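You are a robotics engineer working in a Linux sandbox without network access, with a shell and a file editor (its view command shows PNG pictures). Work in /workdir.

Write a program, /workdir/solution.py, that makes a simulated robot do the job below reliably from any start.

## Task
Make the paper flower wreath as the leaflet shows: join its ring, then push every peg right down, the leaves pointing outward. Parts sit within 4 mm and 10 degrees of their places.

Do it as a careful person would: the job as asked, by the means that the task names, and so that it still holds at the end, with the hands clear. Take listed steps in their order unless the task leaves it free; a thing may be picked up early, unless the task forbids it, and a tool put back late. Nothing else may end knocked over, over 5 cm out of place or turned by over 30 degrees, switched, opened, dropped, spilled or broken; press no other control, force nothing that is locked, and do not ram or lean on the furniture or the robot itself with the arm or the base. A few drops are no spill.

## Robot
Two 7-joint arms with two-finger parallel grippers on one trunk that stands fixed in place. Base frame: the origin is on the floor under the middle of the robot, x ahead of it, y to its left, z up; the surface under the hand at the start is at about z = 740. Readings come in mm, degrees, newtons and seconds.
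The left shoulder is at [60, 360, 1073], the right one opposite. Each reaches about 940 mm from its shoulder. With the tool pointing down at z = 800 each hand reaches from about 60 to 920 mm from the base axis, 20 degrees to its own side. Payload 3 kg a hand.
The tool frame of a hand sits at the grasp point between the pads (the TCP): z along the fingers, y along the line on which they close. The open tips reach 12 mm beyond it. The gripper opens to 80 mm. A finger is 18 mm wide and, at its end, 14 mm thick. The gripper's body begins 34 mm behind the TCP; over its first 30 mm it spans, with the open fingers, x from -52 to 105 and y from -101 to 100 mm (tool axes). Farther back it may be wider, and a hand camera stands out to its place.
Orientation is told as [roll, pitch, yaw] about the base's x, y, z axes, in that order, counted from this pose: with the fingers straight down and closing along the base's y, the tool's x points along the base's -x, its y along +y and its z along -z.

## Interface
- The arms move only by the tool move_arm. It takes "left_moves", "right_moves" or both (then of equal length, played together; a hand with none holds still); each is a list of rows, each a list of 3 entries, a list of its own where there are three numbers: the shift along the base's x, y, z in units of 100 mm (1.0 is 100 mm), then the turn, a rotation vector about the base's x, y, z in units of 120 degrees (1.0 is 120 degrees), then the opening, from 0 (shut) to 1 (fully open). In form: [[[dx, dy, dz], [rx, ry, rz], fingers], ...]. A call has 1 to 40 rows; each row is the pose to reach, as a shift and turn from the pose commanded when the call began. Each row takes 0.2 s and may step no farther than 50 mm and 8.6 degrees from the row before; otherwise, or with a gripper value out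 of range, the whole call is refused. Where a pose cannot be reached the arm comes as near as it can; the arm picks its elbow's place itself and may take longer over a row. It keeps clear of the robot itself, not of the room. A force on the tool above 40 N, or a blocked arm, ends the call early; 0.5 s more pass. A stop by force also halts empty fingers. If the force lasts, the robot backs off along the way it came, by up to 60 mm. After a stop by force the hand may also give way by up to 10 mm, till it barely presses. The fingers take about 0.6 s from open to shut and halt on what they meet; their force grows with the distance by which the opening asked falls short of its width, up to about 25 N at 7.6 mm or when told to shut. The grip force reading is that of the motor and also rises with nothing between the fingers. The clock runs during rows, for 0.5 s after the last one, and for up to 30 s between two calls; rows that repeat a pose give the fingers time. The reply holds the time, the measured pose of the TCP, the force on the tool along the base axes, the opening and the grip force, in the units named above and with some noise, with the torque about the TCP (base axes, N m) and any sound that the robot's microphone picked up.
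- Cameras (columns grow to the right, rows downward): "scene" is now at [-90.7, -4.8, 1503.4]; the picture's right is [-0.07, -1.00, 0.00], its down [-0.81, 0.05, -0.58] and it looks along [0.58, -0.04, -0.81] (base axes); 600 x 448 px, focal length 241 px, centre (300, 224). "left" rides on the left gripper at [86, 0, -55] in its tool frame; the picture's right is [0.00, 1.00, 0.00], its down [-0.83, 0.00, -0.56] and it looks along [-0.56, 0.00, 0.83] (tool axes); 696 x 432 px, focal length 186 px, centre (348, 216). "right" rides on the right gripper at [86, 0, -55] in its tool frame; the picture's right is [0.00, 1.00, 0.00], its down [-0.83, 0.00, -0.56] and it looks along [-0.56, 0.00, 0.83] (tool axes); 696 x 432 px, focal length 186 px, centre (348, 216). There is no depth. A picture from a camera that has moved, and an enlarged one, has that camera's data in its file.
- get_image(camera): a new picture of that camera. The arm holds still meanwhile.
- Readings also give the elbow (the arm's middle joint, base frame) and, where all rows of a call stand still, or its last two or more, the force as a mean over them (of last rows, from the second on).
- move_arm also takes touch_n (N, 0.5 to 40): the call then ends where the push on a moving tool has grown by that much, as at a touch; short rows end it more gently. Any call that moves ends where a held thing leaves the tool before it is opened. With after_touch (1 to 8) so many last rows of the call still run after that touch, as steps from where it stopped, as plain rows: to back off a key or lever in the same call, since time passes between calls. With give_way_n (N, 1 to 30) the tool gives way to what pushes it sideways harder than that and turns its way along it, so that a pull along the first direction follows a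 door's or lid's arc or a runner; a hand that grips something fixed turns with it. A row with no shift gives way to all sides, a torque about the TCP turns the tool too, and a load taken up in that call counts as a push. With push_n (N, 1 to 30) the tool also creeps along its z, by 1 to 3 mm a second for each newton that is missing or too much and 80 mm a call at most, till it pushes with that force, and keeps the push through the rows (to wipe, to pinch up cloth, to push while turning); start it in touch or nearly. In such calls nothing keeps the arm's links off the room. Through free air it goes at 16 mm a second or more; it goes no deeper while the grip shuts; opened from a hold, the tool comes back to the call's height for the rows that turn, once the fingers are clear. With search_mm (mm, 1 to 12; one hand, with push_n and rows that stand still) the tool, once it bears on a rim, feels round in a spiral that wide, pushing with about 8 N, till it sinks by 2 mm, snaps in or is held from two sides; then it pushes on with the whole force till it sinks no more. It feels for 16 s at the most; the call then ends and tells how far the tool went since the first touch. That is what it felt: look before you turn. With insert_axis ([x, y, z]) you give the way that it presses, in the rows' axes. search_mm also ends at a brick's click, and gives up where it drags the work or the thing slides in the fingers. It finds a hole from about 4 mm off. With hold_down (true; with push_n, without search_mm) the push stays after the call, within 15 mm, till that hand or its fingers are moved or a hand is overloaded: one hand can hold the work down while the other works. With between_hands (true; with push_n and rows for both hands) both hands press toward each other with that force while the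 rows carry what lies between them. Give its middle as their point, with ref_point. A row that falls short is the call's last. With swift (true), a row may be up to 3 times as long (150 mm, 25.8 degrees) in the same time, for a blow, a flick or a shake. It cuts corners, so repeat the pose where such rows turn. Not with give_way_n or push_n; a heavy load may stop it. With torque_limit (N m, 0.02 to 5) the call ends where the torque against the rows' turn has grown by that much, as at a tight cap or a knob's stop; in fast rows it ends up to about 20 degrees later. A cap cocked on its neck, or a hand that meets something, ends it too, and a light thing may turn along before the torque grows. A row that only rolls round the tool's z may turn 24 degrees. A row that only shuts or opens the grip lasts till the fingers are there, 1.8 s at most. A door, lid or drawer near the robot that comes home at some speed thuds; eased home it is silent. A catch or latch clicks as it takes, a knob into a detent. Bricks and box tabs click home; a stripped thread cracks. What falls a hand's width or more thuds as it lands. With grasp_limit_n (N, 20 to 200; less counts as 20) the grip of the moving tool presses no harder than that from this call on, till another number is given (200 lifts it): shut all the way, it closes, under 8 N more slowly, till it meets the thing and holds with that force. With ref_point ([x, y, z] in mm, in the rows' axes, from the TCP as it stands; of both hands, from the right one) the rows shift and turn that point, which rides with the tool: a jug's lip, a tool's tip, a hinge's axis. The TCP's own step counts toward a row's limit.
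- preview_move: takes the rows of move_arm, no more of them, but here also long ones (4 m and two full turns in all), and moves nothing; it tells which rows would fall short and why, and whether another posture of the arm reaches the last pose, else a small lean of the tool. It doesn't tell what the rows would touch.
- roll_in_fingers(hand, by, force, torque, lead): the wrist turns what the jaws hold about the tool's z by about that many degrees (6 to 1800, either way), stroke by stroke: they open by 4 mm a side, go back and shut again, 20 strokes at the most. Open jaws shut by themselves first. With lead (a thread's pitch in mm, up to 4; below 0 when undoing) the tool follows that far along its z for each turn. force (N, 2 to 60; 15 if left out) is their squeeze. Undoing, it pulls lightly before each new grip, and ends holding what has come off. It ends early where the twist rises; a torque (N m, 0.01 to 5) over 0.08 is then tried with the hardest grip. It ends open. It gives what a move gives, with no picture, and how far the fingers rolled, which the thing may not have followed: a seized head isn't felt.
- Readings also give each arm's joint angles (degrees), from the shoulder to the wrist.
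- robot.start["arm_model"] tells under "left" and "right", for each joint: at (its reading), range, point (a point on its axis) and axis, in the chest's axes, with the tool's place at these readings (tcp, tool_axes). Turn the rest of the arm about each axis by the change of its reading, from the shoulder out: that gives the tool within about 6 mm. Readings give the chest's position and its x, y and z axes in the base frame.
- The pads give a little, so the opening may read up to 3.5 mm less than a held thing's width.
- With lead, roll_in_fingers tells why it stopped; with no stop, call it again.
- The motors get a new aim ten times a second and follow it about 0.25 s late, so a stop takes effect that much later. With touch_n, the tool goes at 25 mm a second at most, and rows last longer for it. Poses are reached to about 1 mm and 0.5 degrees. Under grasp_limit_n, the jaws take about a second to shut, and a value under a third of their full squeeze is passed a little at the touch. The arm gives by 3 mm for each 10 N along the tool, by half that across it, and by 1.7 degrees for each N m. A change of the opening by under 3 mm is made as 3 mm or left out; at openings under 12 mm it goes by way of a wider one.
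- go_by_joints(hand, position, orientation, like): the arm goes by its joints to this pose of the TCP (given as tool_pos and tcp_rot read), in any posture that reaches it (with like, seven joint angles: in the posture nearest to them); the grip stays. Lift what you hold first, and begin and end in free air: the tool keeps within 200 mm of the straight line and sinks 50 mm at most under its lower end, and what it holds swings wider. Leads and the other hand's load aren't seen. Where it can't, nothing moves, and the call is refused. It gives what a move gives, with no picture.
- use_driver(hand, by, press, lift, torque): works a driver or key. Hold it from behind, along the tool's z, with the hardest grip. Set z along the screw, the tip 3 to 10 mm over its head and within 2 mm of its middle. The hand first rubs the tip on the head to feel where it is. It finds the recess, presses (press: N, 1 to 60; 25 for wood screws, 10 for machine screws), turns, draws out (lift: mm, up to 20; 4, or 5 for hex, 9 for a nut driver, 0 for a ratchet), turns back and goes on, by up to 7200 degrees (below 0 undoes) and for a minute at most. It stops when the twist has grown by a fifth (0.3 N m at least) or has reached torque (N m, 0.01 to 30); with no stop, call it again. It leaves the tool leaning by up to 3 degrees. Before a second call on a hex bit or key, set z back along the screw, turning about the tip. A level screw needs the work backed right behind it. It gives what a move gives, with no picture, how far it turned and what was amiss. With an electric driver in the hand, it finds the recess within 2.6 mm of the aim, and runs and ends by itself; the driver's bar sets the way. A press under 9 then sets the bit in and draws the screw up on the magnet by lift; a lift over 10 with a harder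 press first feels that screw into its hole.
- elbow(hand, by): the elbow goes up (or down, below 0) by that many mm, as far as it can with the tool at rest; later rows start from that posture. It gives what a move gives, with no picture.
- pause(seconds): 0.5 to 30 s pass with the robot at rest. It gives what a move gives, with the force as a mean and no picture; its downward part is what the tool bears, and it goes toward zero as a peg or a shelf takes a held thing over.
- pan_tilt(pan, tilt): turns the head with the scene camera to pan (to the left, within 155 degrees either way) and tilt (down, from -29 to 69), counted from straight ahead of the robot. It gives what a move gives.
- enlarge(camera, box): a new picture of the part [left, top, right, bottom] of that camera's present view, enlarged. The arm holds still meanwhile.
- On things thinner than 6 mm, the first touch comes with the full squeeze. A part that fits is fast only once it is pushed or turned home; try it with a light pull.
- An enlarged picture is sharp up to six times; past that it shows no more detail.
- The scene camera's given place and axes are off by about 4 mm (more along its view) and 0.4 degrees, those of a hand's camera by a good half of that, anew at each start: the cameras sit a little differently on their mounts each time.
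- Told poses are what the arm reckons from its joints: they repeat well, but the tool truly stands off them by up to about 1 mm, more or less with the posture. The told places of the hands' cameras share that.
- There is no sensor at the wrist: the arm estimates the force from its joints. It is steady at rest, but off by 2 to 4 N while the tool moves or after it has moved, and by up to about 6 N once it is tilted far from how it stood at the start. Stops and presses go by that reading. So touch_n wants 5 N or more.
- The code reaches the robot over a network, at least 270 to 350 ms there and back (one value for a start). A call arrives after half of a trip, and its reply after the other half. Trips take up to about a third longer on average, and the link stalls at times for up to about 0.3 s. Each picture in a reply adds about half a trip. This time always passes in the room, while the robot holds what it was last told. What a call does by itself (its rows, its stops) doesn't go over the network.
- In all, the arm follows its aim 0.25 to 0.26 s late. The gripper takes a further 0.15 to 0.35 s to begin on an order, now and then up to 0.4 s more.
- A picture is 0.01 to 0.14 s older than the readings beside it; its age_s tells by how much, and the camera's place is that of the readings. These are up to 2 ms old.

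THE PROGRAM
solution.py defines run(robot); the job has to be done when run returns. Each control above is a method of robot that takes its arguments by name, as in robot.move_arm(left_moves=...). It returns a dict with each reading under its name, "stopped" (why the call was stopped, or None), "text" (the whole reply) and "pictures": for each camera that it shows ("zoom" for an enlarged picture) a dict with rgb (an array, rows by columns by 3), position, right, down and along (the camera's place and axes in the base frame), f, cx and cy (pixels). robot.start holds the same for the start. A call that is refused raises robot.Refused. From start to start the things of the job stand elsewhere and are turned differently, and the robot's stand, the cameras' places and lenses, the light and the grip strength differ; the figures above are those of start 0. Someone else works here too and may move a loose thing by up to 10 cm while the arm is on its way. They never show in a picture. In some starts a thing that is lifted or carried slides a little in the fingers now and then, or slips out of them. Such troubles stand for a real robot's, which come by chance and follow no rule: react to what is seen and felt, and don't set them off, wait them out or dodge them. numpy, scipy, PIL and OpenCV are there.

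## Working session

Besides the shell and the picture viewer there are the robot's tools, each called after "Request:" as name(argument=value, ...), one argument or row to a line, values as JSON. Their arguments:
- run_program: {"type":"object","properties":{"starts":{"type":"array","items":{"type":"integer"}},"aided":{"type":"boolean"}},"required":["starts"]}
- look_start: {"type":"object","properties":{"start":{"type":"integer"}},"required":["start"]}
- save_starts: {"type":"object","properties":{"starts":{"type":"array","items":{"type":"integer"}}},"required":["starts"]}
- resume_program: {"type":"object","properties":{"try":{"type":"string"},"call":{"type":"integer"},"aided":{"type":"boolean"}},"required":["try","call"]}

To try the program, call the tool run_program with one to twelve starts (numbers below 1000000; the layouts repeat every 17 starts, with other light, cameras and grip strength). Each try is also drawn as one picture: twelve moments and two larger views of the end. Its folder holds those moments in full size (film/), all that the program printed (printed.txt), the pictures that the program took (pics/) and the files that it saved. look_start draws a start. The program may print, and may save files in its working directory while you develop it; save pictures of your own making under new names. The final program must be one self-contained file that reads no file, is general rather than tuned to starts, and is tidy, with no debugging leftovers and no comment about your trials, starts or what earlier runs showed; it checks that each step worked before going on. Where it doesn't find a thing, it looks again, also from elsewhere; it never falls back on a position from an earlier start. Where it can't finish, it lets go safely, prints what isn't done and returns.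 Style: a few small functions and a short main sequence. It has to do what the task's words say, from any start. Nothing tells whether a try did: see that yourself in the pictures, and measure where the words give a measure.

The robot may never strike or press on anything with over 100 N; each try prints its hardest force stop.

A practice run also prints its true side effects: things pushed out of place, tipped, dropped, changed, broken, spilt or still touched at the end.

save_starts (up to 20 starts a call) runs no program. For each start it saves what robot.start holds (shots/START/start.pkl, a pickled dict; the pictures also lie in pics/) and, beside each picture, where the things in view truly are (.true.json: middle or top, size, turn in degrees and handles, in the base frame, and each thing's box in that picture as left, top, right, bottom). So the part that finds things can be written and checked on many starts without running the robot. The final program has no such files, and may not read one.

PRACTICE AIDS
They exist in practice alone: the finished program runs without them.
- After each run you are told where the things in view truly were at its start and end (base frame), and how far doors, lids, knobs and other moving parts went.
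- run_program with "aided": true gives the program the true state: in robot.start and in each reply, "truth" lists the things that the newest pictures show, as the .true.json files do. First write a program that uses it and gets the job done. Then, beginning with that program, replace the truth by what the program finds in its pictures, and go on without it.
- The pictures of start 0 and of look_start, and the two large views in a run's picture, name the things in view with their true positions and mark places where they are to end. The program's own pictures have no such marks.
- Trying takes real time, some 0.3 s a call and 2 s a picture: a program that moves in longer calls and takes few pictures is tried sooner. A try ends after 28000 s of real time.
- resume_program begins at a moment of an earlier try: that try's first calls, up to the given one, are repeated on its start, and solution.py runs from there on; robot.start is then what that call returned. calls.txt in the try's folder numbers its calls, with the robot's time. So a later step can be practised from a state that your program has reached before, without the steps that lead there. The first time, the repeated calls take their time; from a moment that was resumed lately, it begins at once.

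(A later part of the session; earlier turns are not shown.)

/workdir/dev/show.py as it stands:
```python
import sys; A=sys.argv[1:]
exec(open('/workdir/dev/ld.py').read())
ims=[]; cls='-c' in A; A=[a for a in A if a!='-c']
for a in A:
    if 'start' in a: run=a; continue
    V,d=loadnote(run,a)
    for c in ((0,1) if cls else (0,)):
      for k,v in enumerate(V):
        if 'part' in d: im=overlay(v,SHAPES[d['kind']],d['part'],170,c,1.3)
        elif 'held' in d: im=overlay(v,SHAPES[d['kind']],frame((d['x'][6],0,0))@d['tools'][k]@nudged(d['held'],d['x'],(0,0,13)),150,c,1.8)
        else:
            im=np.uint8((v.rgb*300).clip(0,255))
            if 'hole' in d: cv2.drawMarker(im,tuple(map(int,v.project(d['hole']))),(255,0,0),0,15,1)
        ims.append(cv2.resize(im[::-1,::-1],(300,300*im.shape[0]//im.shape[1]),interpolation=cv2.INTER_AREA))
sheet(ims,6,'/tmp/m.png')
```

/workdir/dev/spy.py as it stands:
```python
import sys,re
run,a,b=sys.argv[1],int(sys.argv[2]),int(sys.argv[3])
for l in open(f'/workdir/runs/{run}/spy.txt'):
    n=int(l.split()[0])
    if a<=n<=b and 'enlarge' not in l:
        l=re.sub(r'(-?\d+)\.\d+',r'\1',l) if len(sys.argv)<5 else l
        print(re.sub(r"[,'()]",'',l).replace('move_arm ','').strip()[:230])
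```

Request:
run_program(
  starts=[300,301,302,303,304,305,306,307,308,309,310,311],
)

```text
start 300: the program ran to its end; ended at 1687 s after 981 calls; force stops 0; side effects: none; picture: runs/033_start300/film.png
truly, at the start (base frame, mm): wreath arc middle [376.0, -319.0, 758.0], turned -90.0 degrees; wreath arc middle [451.0, -319.0, 758.0], turned -90.0 degrees; wreath arc middle [526.0, -319.0, 758.0], turned -90.0 degrees; leaf sprig middle [706.0, 311.0, 749.0], turned 47.0 degrees; leaf sprig middle [653.0, 172.0, 758.0], turned 90.0 degrees; leaf sprig middle [636.0, -176.0, 758.0], turned 134.0 degrees; leaf sprig middle [622.0, -380.0, 765.0], turned -90.0 degrees; paper zinnia middle [347.0, 333.0, 771.0], turned -150.0 degrees; paper marigold middle [345.0, 254.0, 771.0], turned -121.0 degrees; paper zinnia middle [453.0, 340.0, 772.0], turned -90.0 degrees; paper marigold middle [338.0, 54.0, 771.0], turned 13.0 degrees; paper zinnia middle [347.0, -38.0, 771.0], turned 56.0 degrees; paper marigold middle [453.0, 262.0, 772.0], turned -90.0 degrees; paper zinnia middle [531.0, 262.0, 772.0], turned -90.0 degrees; paper marigold middle [425.0, 80.0, 771.0], turned 99.0 degrees; ribbon bow middle [531.0, 340.0, 767.0], turned -90.0 degrees
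truly, at the end (base frame, mm): wreath arc middle [501.0, -100.0, 758.0], turned 179.0 degrees; wreath arc middle [429.0, -17.0, 758.0], turned 89.0 degrees; wreath arc middle [512.0, 54.0, 758.0], turned -1.0 degrees; leaf sprig middle [423.0, 63.0, 769.0], turned 134.0 degrees; leaf sprig middle [592.0, 60.0, 770.0], turned 44.0 degrees; leaf sprig middle [590.0, -109.0, 769.0], turned -46.0 degrees; leaf sprig middle [420.0, -106.0, 771.0], turned -136.0 degrees; paper zinnia middle [474.0, -106.0, 776.0], turned -129.0 degrees; paper marigold middle [536.0, -108.0, 776.0], turned 168.0 degrees; paper zinnia middle [590.0, -54.0, 776.0], turned 143.0 degrees; paper marigold middle [421.0, -52.0, 776.0], turned -41.0 degrees; paper zinnia middle [422.0, 9.0, 776.0], turned -73.0 degrees; paper marigold middle [477.0, 62.0, 776.0], turned 109.0 degrees; paper zinnia middle [538.0, 61.0, 776.0], turned 53.0 degrees; paper marigold middle [591.0, 7.0, 776.0], turned 96.0 degrees; ribbon bow middle [641.0, -25.0, 771.0], turned 90.0 degrees
The wreath is done.

start 301: the program ran to its end; ended at 1553 s after 938 calls; force stops 0; side effects: none; picture: runs/033_start301/film.png
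truly, at the start (base frame, mm): wreath arc middle [375.0, -319.0, 758.0], turned -90.0 degrees; wreath arc middle [450.0, -320.0, 758.0], turned -90.0 degrees; wreath arc middle [525.0, -320.0, 758.0], turned -90.0 degrees; leaf sprig middle [659.0, 325.0, 755.0], turned 36.0 degrees; leaf sprig middle [688.0, 235.0, 754.0], turned 0.0 degrees; leaf sprig middle [624.0, -183.0, 758.0], turned -5.0 degrees; leaf sprig middle [622.0, -408.0, 758.0], turned -114.0 degrees; paper zinnia middle [375.0, 340.0, 772.0], turned -90.0 degrees; paper marigold middle [375.0, 262.0, 772.0], turned -90.0 degrees; paper zinnia middle [453.0, 340.0, 772.0], turned -90.0 degrees; paper marigold middle [400.0, 97.0, 771.0], turned 37.0 degrees; paper zinnia middle [453.0, 184.0, 772.0], turned -90.0 degrees; paper marigold middle [453.0, 262.0, 772.0], turned -91.0 degrees; paper zinnia middle [498.0, 241.0, 766.0], turned -11.0 degrees; paper marigold middle [556.0, 146.0, 766.0], turned -73.0 degrees; ribbon bow middle [531.0, 340.0, 767.0], turned -90.0 degrees
truly, at the end (base frame, mm): wreath arc middle [501.0, -102.0, 758.0], turned -179.0 degrees; wreath arc middle [427.0, -21.0, 758.0], turned 91.0 degrees; wreath arc middle [507.0, 53.0, 758.0], turned 1.0 degrees; leaf sprig middle [419.0, 58.0, 770.0], turned 136.0 degrees; leaf sprig middle [587.0, 61.0, 770.0], turned 46.0 degrees; leaf sprig middle [590.0, -108.0, 769.0], turned -44.0 degrees; leaf sprig middle [421.0, -111.0, 769.0], turned -134.0 degrees; paper zinnia middle [475.0, -110.0, 776.0], turned 175.0 degrees; paper marigold middle [536.0, -108.0, 776.0], turned 111.0 degrees; paper zinnia middle [589.0, -54.0, 776.0], turned 146.0 degrees; paper marigold middle [420.0, -56.0, 776.0], turned 29.0 degrees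; paper zinnia middle [533.0, 60.0, 776.0], turned -125.0 degrees; paper marigold middle [588.0, 8.0, 776.0], turned 174.0 degrees; paper zinnia middle [419.0, 5.0, 776.0], turned 108.0 degrees; paper marigold middle [472.0, 59.0, 776.0], turned -177.0 degrees; ribbon bow middle [639.0, -23.0, 771.0], turned 91.0 degrees
The wreath is done.

start 302: the program ran to its end; ended at 1671 s after 979 calls; force stops 0; side effects: none; picture: runs/033_start302/film.png
truly, at the start (base frame, mm): wreath arc middle [326.0, -319.0, 758.0], turned -90.0 degrees; wreath arc middle [401.0, -319.0, 758.0], turned -90.0 degrees; wreath arc middle [476.0, -319.0, 758.0], turned -90.0 degrees; leaf sprig middle [611.0, 287.0, 758.0], turned -74.0 degrees; leaf sprig middle [607.0, 185.0, 758.0], turned 111.0 degrees; leaf sprig middle [624.0, -239.0, 753.0], turned 176.0 degrees; leaf sprig middle [603.0, -390.0, 753.0], turned -145.0 degrees; paper zinnia middle [302.0, 354.0, 771.0], turned -33.0 degrees; paper marigold middle [325.0, 262.0, 772.0], turned -90.0 degrees; paper zinnia middle [403.0, 340.0, 772.0], turned -90.0 degrees; paper marigold middle [342.0, 127.0, 771.0], turned 1.0 degrees; paper zinnia middle [321.0, 50.0, 771.0], turned -12.0 degrees; paper marigold middle [403.0, 262.0, 772.0], turned -90.0 degrees; paper zinnia middle [481.0, 262.0, 772.0], turned -90.0 degrees; paper marigold middle [490.0, 99.0, 771.0], turned 100.0 degrees; ribbon bow middle [494.0, 415.0, 750.0], turned -170.0 degrees
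truly, at the end (base frame, mm): wreath arc middle [451.0, -103.0, 758.0], turned 179.0 degrees; wreath arc middle [380.0, -20.0, 758.0], turned 89.0 degrees; wreath arc middle [463.0, 51.0, 758.0], turned -1.0 degrees; leaf sprig middle [373.0, 60.0, 769.0], turned 134.0 degrees; leaf sprig middle [543.0, 58.0, 769.0], turned 44.0 degrees; leaf sprig middle [540.0, -113.0, 769.0], turned -47.0 degrees; leaf sprig middle [371.0, -110.0, 769.0], turned -136.0 degrees; paper zinnia middle [541.0, -58.0, 776.0], turned 67.0 degrees; paper marigold middle [486.0, -111.0, 776.0], turned -161.0 degrees; paper zinnia middle [374.0, 6.0, 776.0], turned 97.0 degrees; paper marigold middle [427.0, 59.0, 776.0], turned 111.0 degrees; paper zinnia middle [425.0, -110.0, 776.0], turned 57.0 degrees; paper marigold middle [373.0, -56.0, 776.0], turned -175.0 degrees; paper zinnia middle [489.0, 58.0, 776.0], turned -112.0 degrees; paper marigold middle [542.0, 3.0, 776.0], turned 151.0 degrees; ribbon bow middle [592.0, -28.0, 771.0], turned -91.0 degrees
The wreath is done.

start 303: the program ran to its end; ended at 1965 s after 1202 calls; force stops 0; side effects: none; picture: runs/033_start303/film.png
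truly, at the start (base frame, mm): wreath arc middle [425.0, -169.0, 758.0], turned -90.0 degrees; wreath arc middle [500.0, -169.0, 758.0], turned -90.0 degrees; wreath arc middle [575.0, -169.0, 758.0], turned -90.0 degrees; leaf sprig middle [644.0, 503.0, 760.0], turned 62.0 degrees; leaf sprig middle [758.0, 380.0, 749.0], turned -2.0 degrees; leaf sprig middle [712.0, -61.0, 753.0], turned 125.0 degrees; leaf sprig middle [697.0, -245.0, 758.0], turned 85.0 degrees; paper zinnia middle [425.0, 490.0, 772.0], turned -90.0 degrees; paper marigold middle [425.0, 412.0, 772.0], turned -90.0 degrees; paper zinnia middle [503.0, 490.0, 772.0], turned -90.0 degrees; paper marigold middle [460.0, 275.0, 771.0], turned -38.0 degrees; paper zinnia middle [506.0, 45.0, 771.0], turned 146.0 degrees; paper marigold middle [503.0, 412.0, 772.0], turned -90.0 degrees; paper zinnia middle [581.0, 412.0, 772.0], turned -90.0 degrees; paper marigold middle [612.0, 345.0, 766.0], turned -29.0 degrees; ribbon bow middle [581.0, 490.0, 767.0], turned -90.0 degrees
truly, at the end (base frame, mm): wreath arc middle [553.0, 49.0, 758.0], turned -179.0 degrees; wreath arc middle [480.0, 130.0, 758.0], turned 90.0 degrees; wreath arc middle [562.0, 204.0, 758.0], turned 1.0 degrees; leaf sprig middle [473.0, 209.0, 769.0], turned 136.0 degrees; leaf sprig middle [656.0, 173.0, 802.0], turned -33.0 degrees; leaf sprig middle [493.0, 144.0, 791.0], turned -124.0 degrees; leaf sprig middle [473.0, 41.0, 770.0], turned -135.0 degrees; paper zinnia middle [527.0, 41.0, 776.0], turned -167.0 degrees; paper marigold middle [589.0, 42.0, 776.0], turned -69.0 degrees; paper zinnia middle [542.0, 157.0, 806.0], turned -150.0 degrees; paper marigold middle [527.0, 210.0, 776.0], turned 63.0 degrees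; paper zinnia middle [589.0, 212.0, 776.0], turned -57.0 degrees; paper marigold middle [603.0, 164.0, 807.0], turned 35.0 degrees; paper zinnia middle [473.0, 156.0, 776.0], turned 116.0 degrees; paper marigold middle [473.0, 95.0, 776.0], turned 35.0 degrees; ribbon bow middle [475.0, -76.0, 766.0], turned -135.0 degrees
Trying again: the marigold has moved.
Trying again: the fingers met something beside the marigold.
Trying again: the hole for the bow is not in sight.
Trying again: the fingers missed the sprig.
Trying again: the sprig has moved.
Trying again: the sprig has moved.
Trying again: the sprig has moved.
Trying again: the sprig has moved.
Trying again: the sprig has moved.
Trying again: the sprig has moved.
Not in place: sprig, zinnia, bow

start 304: the program ran to its end; ended at 1557 s after 969 calls; force stops 0; side effects: none; picture: runs/033_start304/film.png
truly, at the start (base frame, mm): wreath arc middle [375.0, -220.0, 758.0], turned -90.0 degrees; wreath arc middle [450.0, -220.0, 758.0], turned -90.0 degrees; wreath arc middle [525.0, -220.0, 758.0], turned -90.0 degrees; leaf sprig middle [667.0, 422.0, 758.0], turned -86.0 degrees; leaf sprig middle [617.0, 324.0, 764.0], turned 3.0 degrees; leaf sprig middle [662.0, -173.0, 754.0], turned 43.0 degrees; leaf sprig middle [622.0, -280.0, 765.0], turned -90.0 degrees; paper zinnia middle [375.0, 440.0, 772.0], turned -90.0 degrees; paper marigold middle [375.0, 362.0, 772.0], turned -90.0 degrees; paper zinnia middle [453.0, 440.0, 772.0], turned -90.0 degrees; paper marigold middle [373.0, 150.0, 771.0], turned 169.0 degrees; paper zinnia middle [397.0, 67.0, 771.0], turned 155.0 degrees; paper marigold middle [453.0, 362.0, 772.0], turned -90.0 degrees; paper zinnia middle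 [531.0, 362.0, 772.0], turned -90.0 degrees; paper marigold middle [416.0, 250.0, 771.0], turned -24.0 degrees; ribbon bow middle [562.0, 437.0, 759.0], turned -86.0 degrees
truly, at the end (base frame, mm): wreath arc middle [500.0, -3.0, 758.0], turned 180.0 degrees; wreath arc middle [428.0, 79.0, 758.0], turned 89.0 degrees; wreath arc middle [510.0, 151.0, 758.0], turned -1.0 degrees; leaf sprig middle [421.0, 160.0, 769.0], turned 134.0 degrees; leaf sprig middle [591.0, 158.0, 769.0], turned 44.0 degrees; leaf sprig middle [589.0, -12.0, 769.0], turned -45.0 degrees; leaf sprig middle [419.0, -10.0, 769.0], turned -136.0 degrees; paper zinnia middle [474.0, -10.0, 776.0], turned 10.0 degrees; paper marigold middle [535.0, -11.0, 776.0], turned 109.0 degrees; paper zinnia middle [590.0, 43.0, 776.0], turned -80.0 degrees; paper marigold middle [420.0, 44.0, 776.0], turned -7.0 degrees; paper zinnia middle [536.0, 158.0, 776.0], turned 133.0 degrees; paper marigold middle [590.0, 104.0, 776.0], turned -175.0 degrees; paper zinnia middle [422.0, 105.0, 776.0], turned 157.0 degrees; paper marigold middle [475.0, 159.0, 776.0], turned -10.0 degrees; ribbon bow middle [640.0, 73.0, 771.0], turned 90.0 degrees
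Trying again: the left hand did not get to [614. 247. 797.].
The wreath is done.

start 305: the program ran to its end; ended at 1510 s after 936 calls; force stops 0; side effects: none; picture: runs/033_start305/film.png
truly, at the start (base frame, mm): wreath arc middle [426.0, -319.0, 758.0], turned -90.0 degrees; wreath arc middle [501.0, -319.0, 758.0], turned -90.0 degrees; wreath arc middle [576.0, -319.0, 758.0], turned -90.0 degrees; leaf sprig middle [672.0, 358.0, 764.0], turned -110.0 degrees; leaf sprig middle [681.0, 136.0, 758.0], turned -123.0 degrees; leaf sprig middle [675.0, -212.0, 764.0], turned -100.0 degrees; leaf sprig middle [715.0, -413.0, 756.0], turned -81.0 degrees; paper zinnia middle [402.0, 330.0, 771.0], turned -17.0 degrees; paper marigold middle [425.0, 262.0, 772.0], turned -90.0 degrees; paper zinnia middle [503.0, 340.0, 772.0], turned -90.0 degrees; paper marigold middle [438.0, 151.0, 771.0], turned 149.0 degrees; paper zinnia middle [477.0, 70.0, 771.0], turned 80.0 degrees; paper marigold middle [503.0, 262.0, 772.0], turned -90.0 degrees; paper zinnia middle [581.0, 262.0, 772.0], turned -90.0 degrees; paper marigold middle [581.0, 184.0, 772.0], turned -90.0 degrees; ribbon bow middle [579.0, 374.0, 766.0], turned -148.0 degrees
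truly, at the end (base frame, mm): wreath arc middle [553.0, -102.0, 758.0], turned -180.0 degrees; wreath arc middle [480.0, -20.0, 758.0], turned 90.0 degrees; wreath arc middle [562.0, 53.0, 758.0], turned 1.0 degrees; leaf sprig middle [472.0, 60.0, 769.0], turned 136.0 degrees; leaf sprig middle [642.0, 62.0, 769.0], turned 45.0 degrees; leaf sprig middle [643.0, -108.0, 769.0], turned -45.0 degrees; leaf sprig middle [473.0, -109.0, 771.0], turned -135.0 degrees; paper zinnia middle [643.0, -54.0, 776.0], turned 175.0 degrees; paper marigold middle [589.0, -109.0, 776.0], turned 96.0 degrees; paper zinnia middle [473.0, 6.0, 776.0], turned 115.0 degrees; paper marigold middle [473.0, -55.0, 776.0], turned 124.0 degrees; paper zinnia middle [527.0, -109.0, 776.0], turned 136.0 degrees; paper marigold middle [643.0, 8.0, 776.0], turned -145.0 degrees; paper zinnia middle [588.0, 60.0, 776.0], turned -141.0 degrees; paper marigold middle [526.0, 60.0, 776.0], turned -83.0 degrees; ribbon bow middle [693.0, -23.0, 771.0], turned -90.0 degrees
The wreath is done.

start 306: the program ran to its end; ended at 1485 s after 869 calls; force stops 0; side effects: none; picture: runs/033_start306/film.png
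truly, at the start (base frame, mm): wreath arc middle [326.0, -319.0, 758.0], turned -90.0 degrees; wreath arc middle [401.0, -319.0, 758.0], turned -90.0 degrees; wreath arc middle [476.0, -319.0, 758.0], turned -90.0 degrees; leaf sprig middle [570.0, 356.0, 764.0], turned 101.0 degrees; leaf sprig middle [659.0, 308.0, 749.0], turned 176.0 degrees; leaf sprig middle [621.0, -183.0, 754.0], turned -25.0 degrees; leaf sprig middle [580.0, -438.0, 754.0], turned -175.0 degrees; paper zinnia middle [325.0, 340.0, 772.0], turned -90.0 degrees; paper marigold middle [325.0, 262.0, 772.0], turned -90.0 degrees; paper zinnia middle [403.0, 340.0, 772.0], turned -90.0 degrees; paper marigold middle [325.0, 184.0, 772.0], turned -90.0 degrees; paper zinnia middle [403.0, 184.0, 772.0], turned -90.0 degrees; paper marigold middle [403.0, 262.0, 772.0], turned -90.0 degrees; paper zinnia middle [481.0, 262.0, 772.0], turned -90.0 degrees; paper marigold middle [300.0, 71.0, 771.0], turned -49.0 degrees; ribbon bow middle [487.0, 381.0, 766.0], turned -107.0 degrees
truly, at the end (base frame, mm): wreath arc middle [452.0, -102.0, 758.0], turned -180.0 degrees; wreath arc middle [378.0, -21.0, 758.0], turned 90.0 degrees; wreath arc middle [460.0, 52.0, 758.0], turned 0.0 degrees; leaf sprig middle [371.0, 59.0, 769.0], turned 135.0 degrees; leaf sprig middle [541.0, 60.0, 769.0], turned 45.0 degrees; leaf sprig middle [541.0, -109.0, 769.0], turned -45.0 degrees; leaf sprig middle [371.0, -110.0, 769.0], turned -135.0 degrees; paper zinnia middle [426.0, -109.0, 776.0], turned -140.0 degrees; paper marigold middle [487.0, -110.0, 776.0], turned 110.0 degrees; paper zinnia middle [540.0, -55.0, 776.0], turned -65.0 degrees; paper marigold middle [372.0, -56.0, 776.0], turned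 140.0 degrees; paper zinnia middle [486.0, 59.0, 776.0], turned 25.0 degrees; paper marigold middle [541.0, 6.0, 776.0], turned -175.0 degrees; paper zinnia middle [372.0, 6.0, 776.0], turned 175.0 degrees; paper marigold middle [425.0, 59.0, 776.0], turned 152.0 degrees; ribbon bow middle [591.0, -24.0, 771.0], turned 91.0 degrees
The wreath is done.

start 307: the program ran to its end; ended at 1543 s after 959 calls; force stops 0; side effects: none; picture: runs/033_start307/film.png
truly, at the start (base frame, mm): wreath arc middle [326.0, -319.0, 758.0], turned -90.0 degrees; wreath arc middle [401.0, -319.0, 758.0], turned -90.0 degrees; wreath arc middle [476.0, -319.0, 758.0], turned -90.0 degrees; leaf sprig middle [560.0, 325.0, 764.0], turned 57.0 degrees; leaf sprig middle [739.0, 343.0, 749.0], turned 8.0 degrees; leaf sprig middle [619.0, -237.0, 760.0], turned 177.0 degrees; leaf sprig middle [590.0, -404.0, 758.0], turned -158.0 degrees; paper zinnia middle [295.0, 373.0, 766.0], turned -157.0 degrees; paper marigold middle [325.0, 262.0, 772.0], turned -90.0 degrees; paper zinnia middle [403.0, 340.0, 772.0], turned -90.0 degrees; paper marigold middle [351.0, 168.0, 771.0], turned 148.0 degrees; paper zinnia middle [297.0, 75.0, 771.0], turned 35.0 degrees; paper marigold middle [403.0, 262.0, 772.0], turned -90.0 degrees; paper zinnia middle [481.0, 262.0, 772.0], turned -90.0 degrees; paper marigold middle [443.0, 166.0, 771.0], turned -136.0 degrees; ribbon bow middle [481.0, 340.0, 767.0], turned -90.0 degrees
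truly, at the end (base frame, mm): wreath arc middle [451.0, -100.0, 758.0], turned -179.0 degrees; wreath arc middle [377.0, -20.0, 758.0], turned 91.0 degrees; wreath arc middle [457.0, 55.0, 758.0], turned 1.0 degrees; leaf sprig middle [537.0, 63.0, 770.0], turned 46.0 degrees; leaf sprig middle [368.0, 60.0, 769.0], turned 136.0 degrees; leaf sprig middle [540.0, -106.0, 770.0], turned -44.0 degrees; leaf sprig middle [371.0, -109.0, 769.0], turned -134.0 degrees; paper zinnia middle [425.0, -108.0, 776.0], turned 47.0 degrees; paper marigold middle [486.0, -107.0, 776.0], turned 114.0 degrees; paper zinnia middle [539.0, -52.0, 776.0], turned 129.0 degrees; paper marigold middle [371.0, -55.0, 776.0], turned -99.0 degrees; paper zinnia middle [370.0, 6.0, 776.0], turned -76.0 degrees; paper marigold middle [538.0, 9.0, 776.0], turned -158.0 degrees; paper zinnia middle [483.0, 62.0, 776.0], turned 9.0 degrees; paper marigold middle [422.0, 60.0, 776.0], turned 50.0 degrees; ribbon bow middle [589.0, -21.0, 771.0], turned 91.0 degrees
Trying again: the right hand did not get to [373.  -3. 792.].
The wreath is done.

start 308: the program ran to its end; ended at 1522 s after 884 calls; force stops 0; side effects: none; picture: runs/033_start308/film.png
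truly, at the start (base frame, mm): wreath arc middle [325.0, -170.0, 758.0], turned -90.0 degrees; wreath arc middle [400.0, -170.0, 758.0], turned -90.0 degrees; wreath arc middle [475.0, -170.0, 758.0], turned -90.0 degrees; leaf sprig middle [580.0, 441.0, 758.0], turned 21.0 degrees; leaf sprig middle [788.0, 394.0, 749.0], turned 60.0 degrees; leaf sprig middle [621.0, -101.0, 753.0], turned 113.0 degrees; leaf sprig middle [609.0, -232.0, 758.0], turned 75.0 degrees; paper zinnia middle [325.0, 490.0, 772.0], turned -90.0 degrees; paper marigold middle [325.0, 412.0, 772.0], turned -90.0 degrees; paper zinnia middle [403.0, 490.0, 772.0], turned -90.0 degrees; paper marigold middle [311.0, 34.0, 771.0], turned 41.0 degrees; paper zinnia middle [294.0, 169.0, 771.0], turned 76.0 degrees; paper marigold middle [403.0, 412.0, 772.0], turned -90.0 degrees; paper zinnia middle [316.0, 279.0, 771.0], turned -115.0 degrees; paper marigold middle [441.0, 338.0, 771.0], turned 26.0 degrees; ribbon bow middle [480.0, 529.0, 766.0], turned -16.0 degrees
truly, at the end (base frame, mm): wreath arc middle [452.0, 48.0, 758.0], turned 180.0 degrees; wreath arc middle [378.0, 131.0, 758.0], turned 90.0 degrees; wreath arc middle [460.0, 203.0, 758.0], turned 0.0 degrees; leaf sprig middle [541.0, 210.0, 770.0], turned 45.0 degrees; leaf sprig middle [371.0, 211.0, 769.0], turned 135.0 degrees; leaf sprig middle [541.0, 41.0, 769.0], turned -45.0 degrees; leaf sprig middle [372.0, 42.0, 770.0], turned -135.0 degrees; paper zinnia middle [425.0, 41.0, 776.0], turned 174.0 degrees; paper marigold middle [487.0, 41.0, 776.0], turned 140.0 degrees; paper zinnia middle [541.0, 95.0, 776.0], turned 143.0 degrees; paper marigold middle [371.0, 95.0, 776.0], turned -46.0 degrees; paper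 zinnia middle [371.0, 157.0, 776.0], turned 160.0 degrees; paper marigold middle [541.0, 157.0, 776.0], turned -160.0 degrees; paper zinnia middle [486.0, 210.0, 776.0], turned 119.0 degrees; paper marigold middle [425.0, 210.0, 776.0], turned -150.0 degrees; ribbon bow middle [591.0, 126.0, 771.0], turned 89.0 degrees
The wreath is done.

start 309: the program ran to its end; ended at 1556 s after 992 calls; force stops 0; side effects: none; picture: runs/033_start309/film.png
truly, at the start (base frame, mm): wreath arc middle [376.0, -269.0, 758.0], turned -90.0 degrees; wreath arc middle [451.0, -269.0, 758.0], turned -90.0 degrees; wreath arc middle [526.0, -269.0, 758.0], turned -90.0 degrees; leaf sprig middle [693.0, 346.0, 749.0], turned 84.0 degrees; leaf sprig middle [672.0, 232.0, 753.0], turned 114.0 degrees; leaf sprig middle [619.0, -187.0, 764.0], turned -11.0 degrees; leaf sprig middle [654.0, -316.0, 761.0], turned 167.0 degrees; paper zinnia middle [377.0, 487.0, 762.0], turned -141.0 degrees; paper marigold middle [355.0, 322.0, 771.0], turned -54.0 degrees; paper zinnia middle [453.0, 390.0, 772.0], turned -90.0 degrees; paper marigold middle [417.0, 28.0, 771.0], turned -132.0 degrees; paper zinnia middle [392.0, 142.0, 771.0], turned 128.0 degrees; paper marigold middle [453.0, 312.0, 772.0], turned -90.0 degrees; paper zinnia middle [531.0, 312.0, 772.0], turned -90.0 degrees; paper marigold middle [531.0, 234.0, 772.0], turned -90.0 degrees; ribbon bow middle [375.0, 234.0, 768.0], turned -67.0 degrees
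truly, at the end (base frame, mm): wreath arc middle [427.0, 35.0, 758.0], turned 89.0 degrees; wreath arc middle [499.0, -47.0, 758.0], turned 180.0 degrees; wreath arc middle [509.0, 107.0, 758.0], turned 0.0 degrees; leaf sprig middle [419.0, 115.0, 769.0], turned 135.0 degrees; leaf sprig middle [588.0, 114.0, 770.0], turned 45.0 degrees; leaf sprig middle [588.0, -55.0, 769.0], turned -45.0 degrees; leaf sprig middle [418.0, -54.0, 769.0], turned -136.0 degrees; paper zinnia middle [473.0, -54.0, 776.0], turned 67.0 degrees; paper marigold middle [534.0, -54.0, 776.0], turned -153.0 degrees; paper zinnia middle [588.0, -1.0, 776.0], turned -66.0 degrees; paper marigold middle [419.0, -1.0, 776.0], turned 172.0 degrees; paper zinnia middle [535.0, 114.0, 776.0], turned -14.0 degrees; paper marigold middle [588.0, 60.0, 776.0], turned -174.0 degrees; paper zinnia middle [420.0, 61.0, 776.0], turned 127.0 degrees; paper marigold middle [473.0, 115.0, 776.0], turned -86.0 degrees; ribbon bow middle [638.0, 29.0, 771.0], turned -91.0 degrees
Trying again: the right hand did not get to [422.  47. 791.].
Trying again: the zinnia has moved.
The wreath is done.

start 310: the program ran to its end; ended at 1473 s after 894 calls; force stops 0; side effects: none; picture: runs/033_start310/film.png
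truly, at the start (base frame, mm): wreath arc middle [426.0, -269.0, 758.0], turned -90.0 degrees; wreath arc middle [501.0, -269.0, 758.0], turned -90.0 degrees; wreath arc middle [576.0, -269.0, 758.0], turned -90.0 degrees; leaf sprig middle [707.0, 415.0, 764.0], turned 160.0 degrees; leaf sprig middle [712.0, 285.0, 755.0], turned 58.0 degrees; leaf sprig middle [677.0, -159.0, 760.0], turned 162.0 degrees; leaf sprig middle [672.0, -330.0, 765.0], turned -90.0 degrees; paper zinnia middle [425.0, 390.0, 772.0], turned -90.0 degrees; paper marigold middle [425.0, 312.0, 772.0], turned -90.0 degrees; paper zinnia middle [503.0, 390.0, 772.0], turned -90.0 degrees; paper marigold middle [389.0, 222.0, 771.0], turned -66.0 degrees; paper zinnia middle [469.0, 200.0, 771.0], turned 78.0 degrees; paper marigold middle [503.0, 312.0, 772.0], turned -90.0 degrees; paper zinnia middle [404.0, 89.0, 771.0], turned -157.0 degrees; paper marigold middle [581.0, 234.0, 772.0], turned -90.0 degrees; ribbon bow middle [607.0, 386.0, 765.0], turned -159.0 degrees
truly, at the end (base frame, mm): wreath arc middle [552.0, -53.0, 758.0], turned 180.0 degrees; wreath arc middle [479.0, 28.0, 758.0], turned 90.0 degrees; wreath arc middle [561.0, 101.0, 758.0], turned 0.0 degrees; leaf sprig middle [472.0, 108.0, 769.0], turned 135.0 degrees; leaf sprig middle [642.0, 108.0, 769.0], turned 44.0 degrees; leaf sprig middle [641.0, -61.0, 769.0], turned -45.0 degrees; leaf sprig middle [472.0, -61.0, 769.0], turned -135.0 degrees; paper zinnia middle [526.0, -60.0, 776.0], turned -140.0 degrees; paper marigold middle [587.0, -61.0, 776.0], turned 111.0 degrees; paper zinnia middle [641.0, -7.0, 776.0], turned 143.0 degrees; paper marigold middle [472.0, -7.0, 776.0], turned -162.0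 degrees; paper zinnia middle [587.0, 108.0, 776.0], turned 43.0 degrees; paper marigold middle [642.0, 55.0, 776.0], turned -144.0 degrees; paper zinnia middle [472.0, 54.0, 776.0], turned -103.0 degrees; paper marigold middle [526.0, 108.0, 776.0], turned -68.0 degrees; ribbon bow middle [692.0, 24.0, 771.0], turned 90.0 degrees
The wreath is done.

start 311: the program ran to its end; ended at 1701 s after 997 calls; force stops 0; side effects: none; picture: runs/033_start311/film.png
truly, at the start (base frame, mm): wreath arc middle [325.0, -269.0, 758.0], turned -90.0 degrees; wreath arc middle [400.0, -269.0, 758.0], turned -90.0 degrees; wreath arc middle [475.0, -269.0, 758.0], turned -90.0 degrees; leaf sprig middle [568.0, 336.0, 758.0], turned -161.0 degrees; leaf sprig middle [573.0, 242.0, 758.0], turned -176.0 degrees; leaf sprig middle [624.0, -212.0, 754.0], turned -58.0 degrees; leaf sprig middle [632.0, -317.0, 754.0], turned -3.0 degrees; paper zinnia middle [325.0, 390.0, 772.0], turned -90.0 degrees; paper marigold middle [325.0, 312.0, 772.0], turned -90.0 degrees; paper zinnia middle [403.0, 390.0, 772.0], turned -90.0 degrees; paper marigold middle [409.0, -86.0, 771.0], turned -53.0 degrees; paper zinnia middle [372.0, 63.0, 771.0], turned -102.0 degrees; paper marigold middle [403.0, 312.0, 772.0], turned -90.0 degrees; paper zinnia middle [481.0, 312.0, 772.0], turned -90.0 degrees; paper marigold middle [304.0, 160.0, 771.0], turned 14.0 degrees; ribbon bow middle [481.0, 390.0, 767.0], turned -90.0 degrees
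truly, at the end (base frame, mm): wreath arc middle [453.0, -51.0, 758.0], turned 180.0 degrees; wreath arc middle [380.0, 31.0, 758.0], turned 90.0 degrees; wreath arc middle [462.0, 103.0, 758.0], turned 0.0 degrees; leaf sprig middle [373.0, 110.0, 770.0], turned 135.0 degrees; leaf sprig middle [543.0, 111.0, 769.0], turned 45.0 degrees; leaf sprig middle [542.0, -59.0, 769.0], turned -45.0 degrees; leaf sprig middle [373.0, -59.0, 769.0], turned -135.0 degrees; paper zinnia middle [427.0, -58.0, 776.0], turned 23.0 degrees; paper marigold middle [488.0, -59.0, 776.0], turned 99.0 degrees; paper zinnia middle [542.0, -4.0, 776.0], turned 157.0 degrees; paper marigold middle [373.0, -4.0, 776.0], turned 88.0 degrees; paper zinnia middle [373.0, 57.0, 776.0], turned -170.0 degrees; paper marigold middle [542.0, 57.0, 776.0], turned 170.0 degrees; paper zinnia middle [488.0, 110.0, 776.0], turned -53.0 degrees; paper marigold middle [427.0, 111.0, 776.0], turned 50.0 degrees; ribbon bow middle [593.0, 26.0, 771.0], turned 89.0 degrees
Trying again: the zinnia has moved.
Trying again: the left hand did not get to [456.  24. 855.].
The wreath is done.
```

```bash
cd /workdir; grep -n -v -E " (tap|rock|still|gap|ends|see_arc|preview) " runs/033_start303/log.txt | cut -c1-190 | sed -n '60,175p'
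```

```text
124:124 c502 held zinnia 546.37 [ 0.13 -0.11  1.78 -0.04 -0.54 -0.    0.67]
125:125 c503 seat 2 2.68 [ 473.22  154.2   784.4  -108.99    0.07   -0.25]
126:126 c507 hole 0.46 [-1.3  0.8  0. ]
131:131 c524 fit_ring 403 [ 0.46 -0.65 -0.4  -0.21]
132:132 c524 part left zinnia 1509.33 [472.17 155.46 752.72   0.     0.     0.  ] 0.0
133:133 c524 check [   0.44    0.12   -0.98   -0.     -0.   -160.42]
134:134 c529 survey 0 zin[499. 482.] zin[424. 482.] mar[427. 407.] mar[505. 407.] mar[463. 272.] mar[616. 344.] bow[589. 485.]
135:135 c536 part left zinnia 1633.48 [503.4  490.08 748.59   0.     0.     0.  ] 0.0
136:136 c537 grasp 3.35 [503.4  490.08 781.59  30.     0.    -0.  ] [ 0.  0. 33.  0. -0. 30.] 46
139:139 c557 held zinnia 581.82 [ 0.03 -0.68  1.72 -0.88 -0.76  0.    0.63]
140:140 c558 seat 0 2.01 [641.93  95.74 785.5   55.32   0.35   0.89]
141:141 c561 hole 0.46 [ 1.2 -0.4  0. ]
146:146 c578 fit_ring 263 [-0.76 -0.76  0.53  0.08]
147:147 c578 part left zinnia 1518.29 [643.27  94.93 752.95   0.     0.     0.  ] 0.0
148:148 c578 check [ 0.95  0.31 -0.75  0.    0.   19.05]
149:149 c583 survey 0 zin[424. 482.] mar[427. 407.] mar[505. 407.] mar[463. 272.] mar[616. 344.] bow[589. 485.]
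150:150 c591 part left zinnia 1645.36 [425.35 490.26 748.7    0.     0.     0.  ] 0.0
151:151 c592 grasp 3.27 [425.35 490.26 781.7   30.     0.    -0.  ] [ 0.  0. 33.  0. -0. 30.] 46
154:154 c612 held zinnia 559.8 [-0.39 -0.22  1.63  0.1  -0.27  0.    0.82]
155:155 c613 seat 3 2.08 [528.99  38.91 785.17 -33.75   0.42   0.18]
156:156 c616 hole 0.46 [-0.9  0.1  0. ]
161:161 c634 fit_ring 257 [ 0.36 -0.26  0.18 -0.75]
162:162 c634 part left zinnia 1501.81 [527.88  39.5  752.67   0.     0.     0.  ] 0.0
163:163 c634 check [ -0.22  -0.19  -1.03   0.     0.   108.87]
164:164 c639 survey 0 mar[427. 407.] mar[505. 407.] mar[463. 272.] mar[616. 344.] bow[589. 485.]
165:165 c646 part left marigold 2414.51 [460.35 274.59 748.51   0.     0.     0.  ] 0.0
166:166 c647 grasp 2.28 [460.35 274.59 781.51 -75.    -0.    -0.  ] [  0.   0.  33.  -0.  -0. -75.] 46
169:169 c667 held marigold 710.02 [ 0.33  0.58  1.49 -0.03 -0.97  0.    0.61]
170:170 c668 seat 1 2.42 [525.53 208.   785.    21.03  -1.06  -0.11]
171:171 c671 hole 0.45 [1.9 1.6 0. ]
176:176 c687 fit_ring 294 [-0.67 -0.16 -0.26 -0.44]
177:177 c687 part left marigold 1987.59 [527.32 208.38 753.23   0.     0.     0.  ] 0.0
178:178 c687 check [  -1.19   -0.64   -0.47   -0.     -0.   -110.86]
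179:179 c692 survey 0 mar[427. 407.] mar[505. 407.] mar[616. 344.] bow[589. 485.]
180:180 c700 part left marigold 1561.86 [597.74 336.57 750.34 -11.07  49.48  24.1 ] 50.3
181:181 c701 grasp 27.97 [ 622.29  349.03  774.73 -179.83  -23.26   24.83] [ -1.18   0.68  36.76 -26.1    6.99 148.02] 46
183:183 c705 SETBACK the marigold has moved None
184:184 c712 survey 0 mar[427. 407.] mar[505. 407.] mar[616. 344.] bow[589. 485.]
185:185 c719 part left marigold 1559.81 [597.65 336.66 750.44 -21.    45.45   1.46] 50.06
186:186 c720 grasp 32.95 [ 620.48  347.58  771.62 -174.87  -21.18   24.74] [  0.     0.    33.   -31.26   0.   177.27] 46
188:188 c725 SETBACK the fingers met something beside the marigold stopped in row 14 (left hand): the force on the tool changed by as much as was asked; the commanded pose now lies on the ro
189:189 c732 survey 0 mar[427. 407.] mar[505. 407.] mar[616. 344.] bow[589. 485.]
190:190 c739 part left marigold 2259.18 [503.35 412.89 749.12   0.     0.     0.  ] 0.0
191:191 c740 grasp 3.0 [503.35 412.89 782.12  60.     0.    -0.  ] [ 0.  0. 33.  0. -0. 60.] 46
194:194 c761 held marigold 714.82 [-0.68 -0.66  1.78  0.31  0.13 -0.    0.55]
195:195 c762 seat 0 2.44 [641.72 156.5  784.71 -99.44   0.03   0.17]
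196:196 c766 hole 0.46 [-0.1 -1.1  0. ]
201:201 c790 fit_ring 234 [-0.06  0.05 -0.16 -0.09]
202:202 c790 part left marigold 2008.77 [642.16 156.55 753.83   0.     0.     0.  ] 0.0
203:203 c790 check [  0.37   0.31   0.13   0.     0.   -20.71]
204:204 c795 survey 0 mar[427. 407.] mar[616. 344.] bow[589. 485.]
205:205 c802 part left marigold 1573.42 [597.53 336.51 750.55 -23.78  44.08  -6.2 ] 50.06
206:206 c803 grasp 31.25 [ 621.68  347.85  775.49 -156.26   -9.26   17.83] [  -1.73   -1.     36.46   39.     10.45 -145.55] 46
209:209 c823 held marigold 840.37 [-1.7  -2.7   2.73 -1.04 -5.4   0.    0.57]
210:210 c824 seat 2 6.78 [ 474.59   94.85  787.91 -100.31   26.22   -0.76]
211:211 c828 hole 0.4 [-1.   1.8  0. ]
216:216 c851 fit_ring 287 [ 0.48 -0.86 -0.11 -1.09]
217:217 c851 part left marigold 2001.75 [473.68  93.87 753.12   0.     0.     0.  ] 0.0
218:218 c851 check [ -0.05  -0.02  -0.58   0.     0.   159.4 ]
219:219 c856 survey 0 mar[427. 407.] bow[589. 485.]
220:220 c863 part left marigold 2404.78 [425.46 411.76 749.05   0.     0.     0.  ] 0.0
221:221 c864 grasp 3.04 [425.46 411.76 782.05   0.     0.    -0.  ] [ 0.  0. 33.  0. -0.  0.] 46
224:224 c884 held marigold 742.31 [-0.24 -0.54  1.75 -0.61 -0.23 -0.    0.16]
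225:225 c885 seat 3 2.39 [590.15  41.55 784.9    5.6    0.59   0.28]
226:226 c888 hole 0.46 [ 0.5 -0.8  0. ]
231:231 c910 fit_ring 213 [-0.31 -0.1  -0.06 -0.47]
232:232 c910 part left marigold 2004.65 [589.76  39.83 753.41   0.     0.     0.  ] 0.0
233:233 c910 check [ 0.85  0.26 -0.29  0.    0.   69.46]
234:234 c915 survey 0 bow[589. 485.]
235:235 c922 part left bow 1972.5 [581.48 489.79 749.49   0.31   0.47  90.22] 0.51
236:236 c923 grasp 7.58 [581.77 489.85 783.48  90.22  -0.1    0.49] [-0.  0. 34.  0. -0.  0.] 18
239:239 c945 held bow 461.78 [-0.65 -1.06 -0.66  5.84 -0.05  1.31  0.06]
240:240 c946 seat 0 2.15 [695.29 125.33 788.29 -90.9    0.25   5.63]
241:241 c950 hole 0.48 [-0.1 -0.1  0. ]
246:246 c973 held bow 664.93 [-0.86  0.4  -2.69 -2.67  0.98 -0.7   0.28]
247:247 c974 seat 0 0.96 [693.67 124.79 791.09 -90.24  -0.75   2.95]
248:248 c978 hole 0.0 [-14.3   9.2   0. ]
249:249 c978 SETBACK the hole for the bow is not in sight None
250:250 c981 set_down [474.68 -75.96 767.  ] [474.27 -74.34 786.39  45.    -1.54  -2.62] 0.0
251:251 c994 struck zinnia 0
252:252 c994 struck sprig 3
253:253 c994 survey 0 spr[577. 122.] zin[562. 158.] bow[478. -79.]
254:254 c1001 fit_ring 227 [-0.65  0.93  0.82 -0.35]
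255:255 c1001 part left sprig 800.42 [ 563.     92.48  771.8  -121.7   -91.71  -49.08] 139.28
256:256 c1002 grasp 42.95 [562.23  90.68 774.07  72.33   2.08   4.9 ] [   0.      0.     -3.   -160.24   -5.1   -58.32] 7
259:259 c1009 SETBACK the fingers missed the sprig None
260:260 c1016 survey 0 spr[577. 122.] zin[562. 158.] bow[478. -79.]
261:261 c1023 fit_ring 211 [-0.32  0.33 -0.28 -0.19]
262:262 c1023 part left sprig 542.21 [ 564.65   92.05  768.64 -112.82  -99.25  -68.23] 129.05
263:263 c1024 grasp 50.8 [ 563.45   90.05  770.53 -102.8     8.19   -0.21] [  0.    -0.    -3.    -8.87 138.22  24.37] 7
265:265 c1027 SETBACK the sprig has moved None
266:266 c1046 survey 0 spr[574. 143.] zin[553. 140.] bow[484. -73.]
267:267 c1053 fit_ring 176 [ 0.7   0.52 -0.36 -0.35]
268:268 c1053 part left sprig 940.86 [ 589.31   94.76  773.22  -78.87 -125.56  -50.93] 135.77
269:269 c1054 grasp 65.5 [588.85  92.41 779.33 -70.6    3.66  -6.68] [  2.53   0.69  -6.02  -4.44 139.56  12.21] 7
271:271 c1057 SETBACK the sprig has moved None
272:272 c1077 survey 0 spr[574. 143.] zin[553. 140.] bow[484. -73.]
273:273 c1084 fit_ring 159 [-0.8  -0.39  0.61 -0.04]
274:274 c1084 part left sprig 1238.71 [ 593.09  193.54  784.77   30.83 -128.     75.78] 114.45
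275:275 c1085 grasp 117.51 [593.71 196.2  786.01 -69.73 -28.73   9.25] [  -0.      0.     -3.    122.05 -111.04   51.78] 7
277:277 c1088 SETBACK the sprig has moved None
278:278 c1108 survey 0 spr[574. 143.] zin[556. 137.] bow[484. -73.]
279:279 c1117 fit_ring 210 [ 0.71  0.16 -0.44 -0.51]
280:280 c1117 part right sprig 774.15 [ 590.96   92.13  772.95  -67.26 -132.16  -65.13] 129.45
281:281 c1118 grasp 76.2 [590.74  89.82 774.86 -59.85   9.81   4.15] [ -0.     0.    -3.   -10.45 145.55  39.  ] 7
283:283 c1121 SETBACK the sprig has moved None
284:284 c1140 survey 0 spr[574. 143.] zin[556. 140.] bow[484. -73.]
285:285 c1148 fit_ring 316 [-0.5  -0.19  0.11 -0.23]
286:286 c1148 part right sprig 503.4 [ 582.33   93.44  774.56 -102.11 -109.07  -42.11] 140.14
287:287 c1149 grasp 52.09 [581.91  90.17 780.62  92.83  19.78  -4.18] [  1.37   0.    -6.76 177.27  -0.    31.26] 7
289:289 c1152 SETBACK the sprig has moved None
290:290 c1172 survey 0 spr[574. 143.] zin[556. 140.] bow[484. -73.]
291:291 c1179 fit_ring 172 [ 1.06  0.86 -0.68 -0.5 ]
292:292 c1179 part right sprig 785.03 [ 590.29   92.09  772.55  -68.87 -131.23  -64.56] 129.66
293:293 c1180 grasp 66.15 [590.4   89.12 778.39 119.05   9.77   4.9 ] [   1.73    2.     -6.   -145.55  -10.45  -39.  ] 7
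295:295 c1183 SETBACK the sprig has moved None
```

View /workdir/runs/033_start303/film.png

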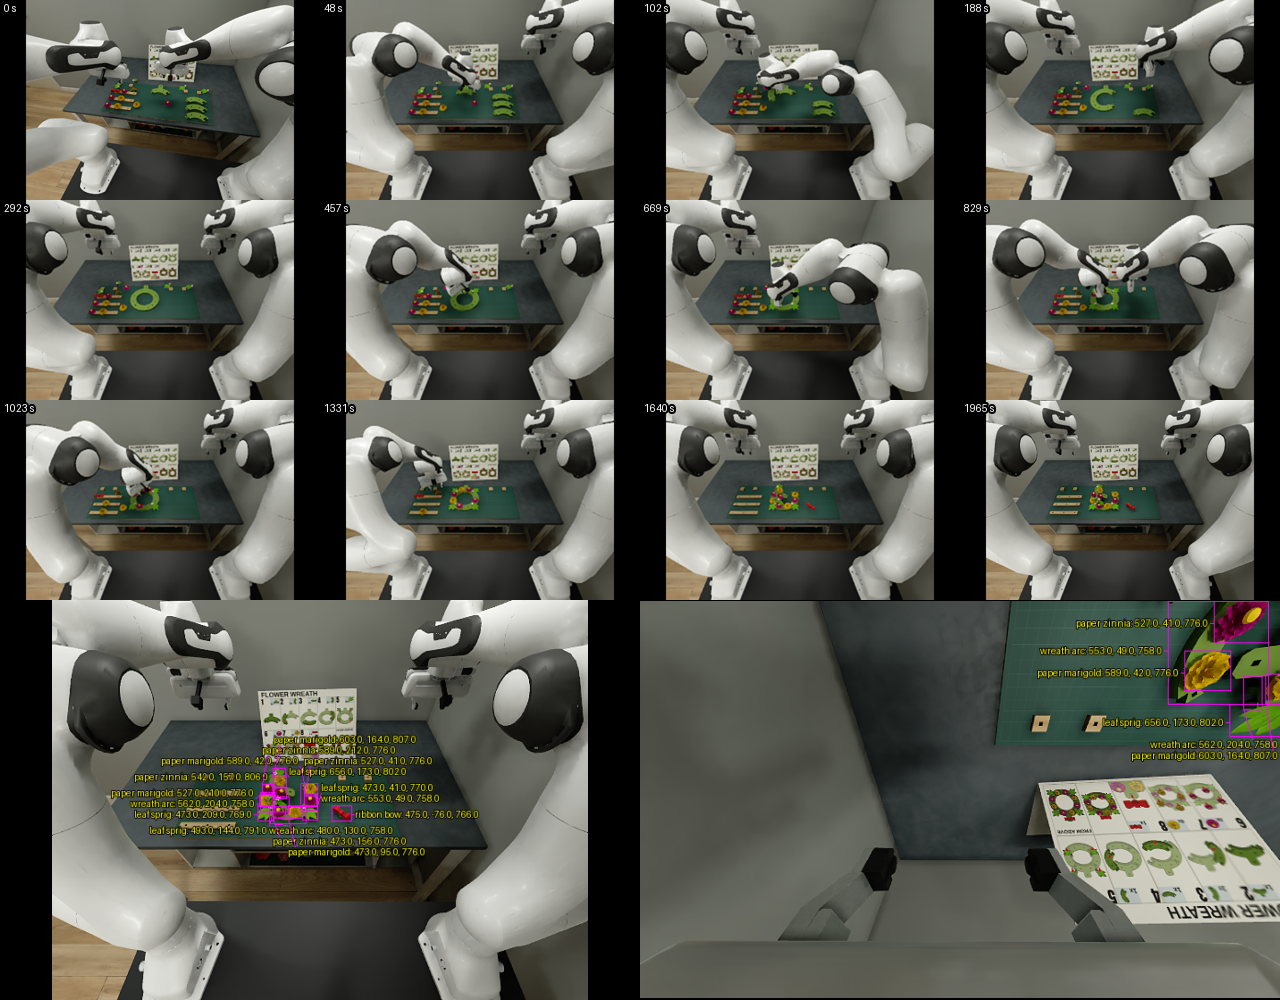

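```bash
cd /workdir && sed -n '239,248p' runs/033_start303/log.txt | cut -c1-190; python3 dev/spy.py 033_start303 950 966 | cut -c1-220; python3 dev/show.py 033_start303 239 246
```

```text
239 c945 held bow 461.78 [-0.65 -1.06 -0.66  5.84 -0.05  1.31  0.06]
240 c946 seat 0 2.15 [695.29 125.33 788.29 -90.9    0.25   5.63]
241 c950 hole 0.48 [-0.1 -0.1  0. ]
242 c955 tap 7.5 4.87 5.37 [ 0.29 -0.17] [-2.5, 0.3, 1.7]
243 c956 tap 4 8.87 7.67 [ 0.19 -0.17] [-3.3, 1.5, 4.4]
244 c957 tap 4 12.87 9.28 [ 0.45 -0.37] [-4.7, 2.3, 9.0]
245 c958 rock 9.29 [ 1.03 -0.37] [-1.8, 0.3, 7.2]
246 c973 held bow 664.93 [-0.86  0.4  -2.69 -2.67  0.98 -0.7   0.28]
247 c974 seat 0 0.96 [693.67 124.79 791.09 -90.24  -0.75   2.95]
248 c978 hole 0.0 [-14.3   9.2   0. ]
951 1570 l 4 [696 124 850] [-5 0 -91] [-1 -0 1] 17 21 [317 283 1259] [14 41 7 91 -3 53 -70]
952 1571 l 3 [694 124 809] [-5 0 -90] [-0 -1 2] 17 21 [329 280 1239] [15 45 6 91 -4 50 -69]
953 1572 l 1 [695 126 804] [-6 0 -90] [-0 -1 1] 17 20 [331 281 1234] [14 46 6 90 -4 50 -69]
954 1573 l 1 [695 125 804] [-6 0 -90] [-1 -0 1] 17 20 [331 279 1235] [14 46 6 90 -4 50 -69]
955 1575 l 3 [695 125 796] [-6 0 -90] [-2 0 1] 17 20 [334 279 1231] [14 47 6 90 -4 50 -69]
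956 1576 l 2 [695 125 793] [-6 0 -90] [-3 1 4] 17 20 [335 279 1229] [15 47 6 90 -4 49 -69]
957 1577 l 2 [695 124 792] [-5 0 -90] [-4 2 9] 17 21 [335 279 1228] [15 47 6 90 -4 49 -69]
958 1580 l 8 [696 124 792] [-5 0 -90] [-1 0 7] 17 20 [336 278 1229] [14 47 7 90 -4 49 -69]
959 1582 l 9 [695 125 805] [-5 0 -91] [-2 -2 -1] 17 20 [332 281 1236] [14 46 7 90 -4 50 -69]
960 1587 l 20 [564 125 854] [12 3 161] [-0 -2 1] 17 21 [262 366 1328] [-16 26 38 129 -7 27 -174]
961 1589 l 3 [555 124 854] [11 9 140] [-1 -1 -0] 17 20 [262 381 1328] [-22 27 43 132 -9 24 -195]
962 1592 r 12 [556 -65 905] [-0 0 90] [-0 -1 1] 80 0 [198 -250 1348] [46 18 -15 121 7 41 -64]
964 1595 l 6 [555 124 855] [14 0 179] [0 -0 1] 17 20 [253 359 1335] [-14 24 37 132 0 24 -162]
966 1598 l 12 [555 125 854] [0 -15 -89] [-0 -0 -0] 17 20 [239 322 1342] [2 20 21 131 17 25 -83]
```

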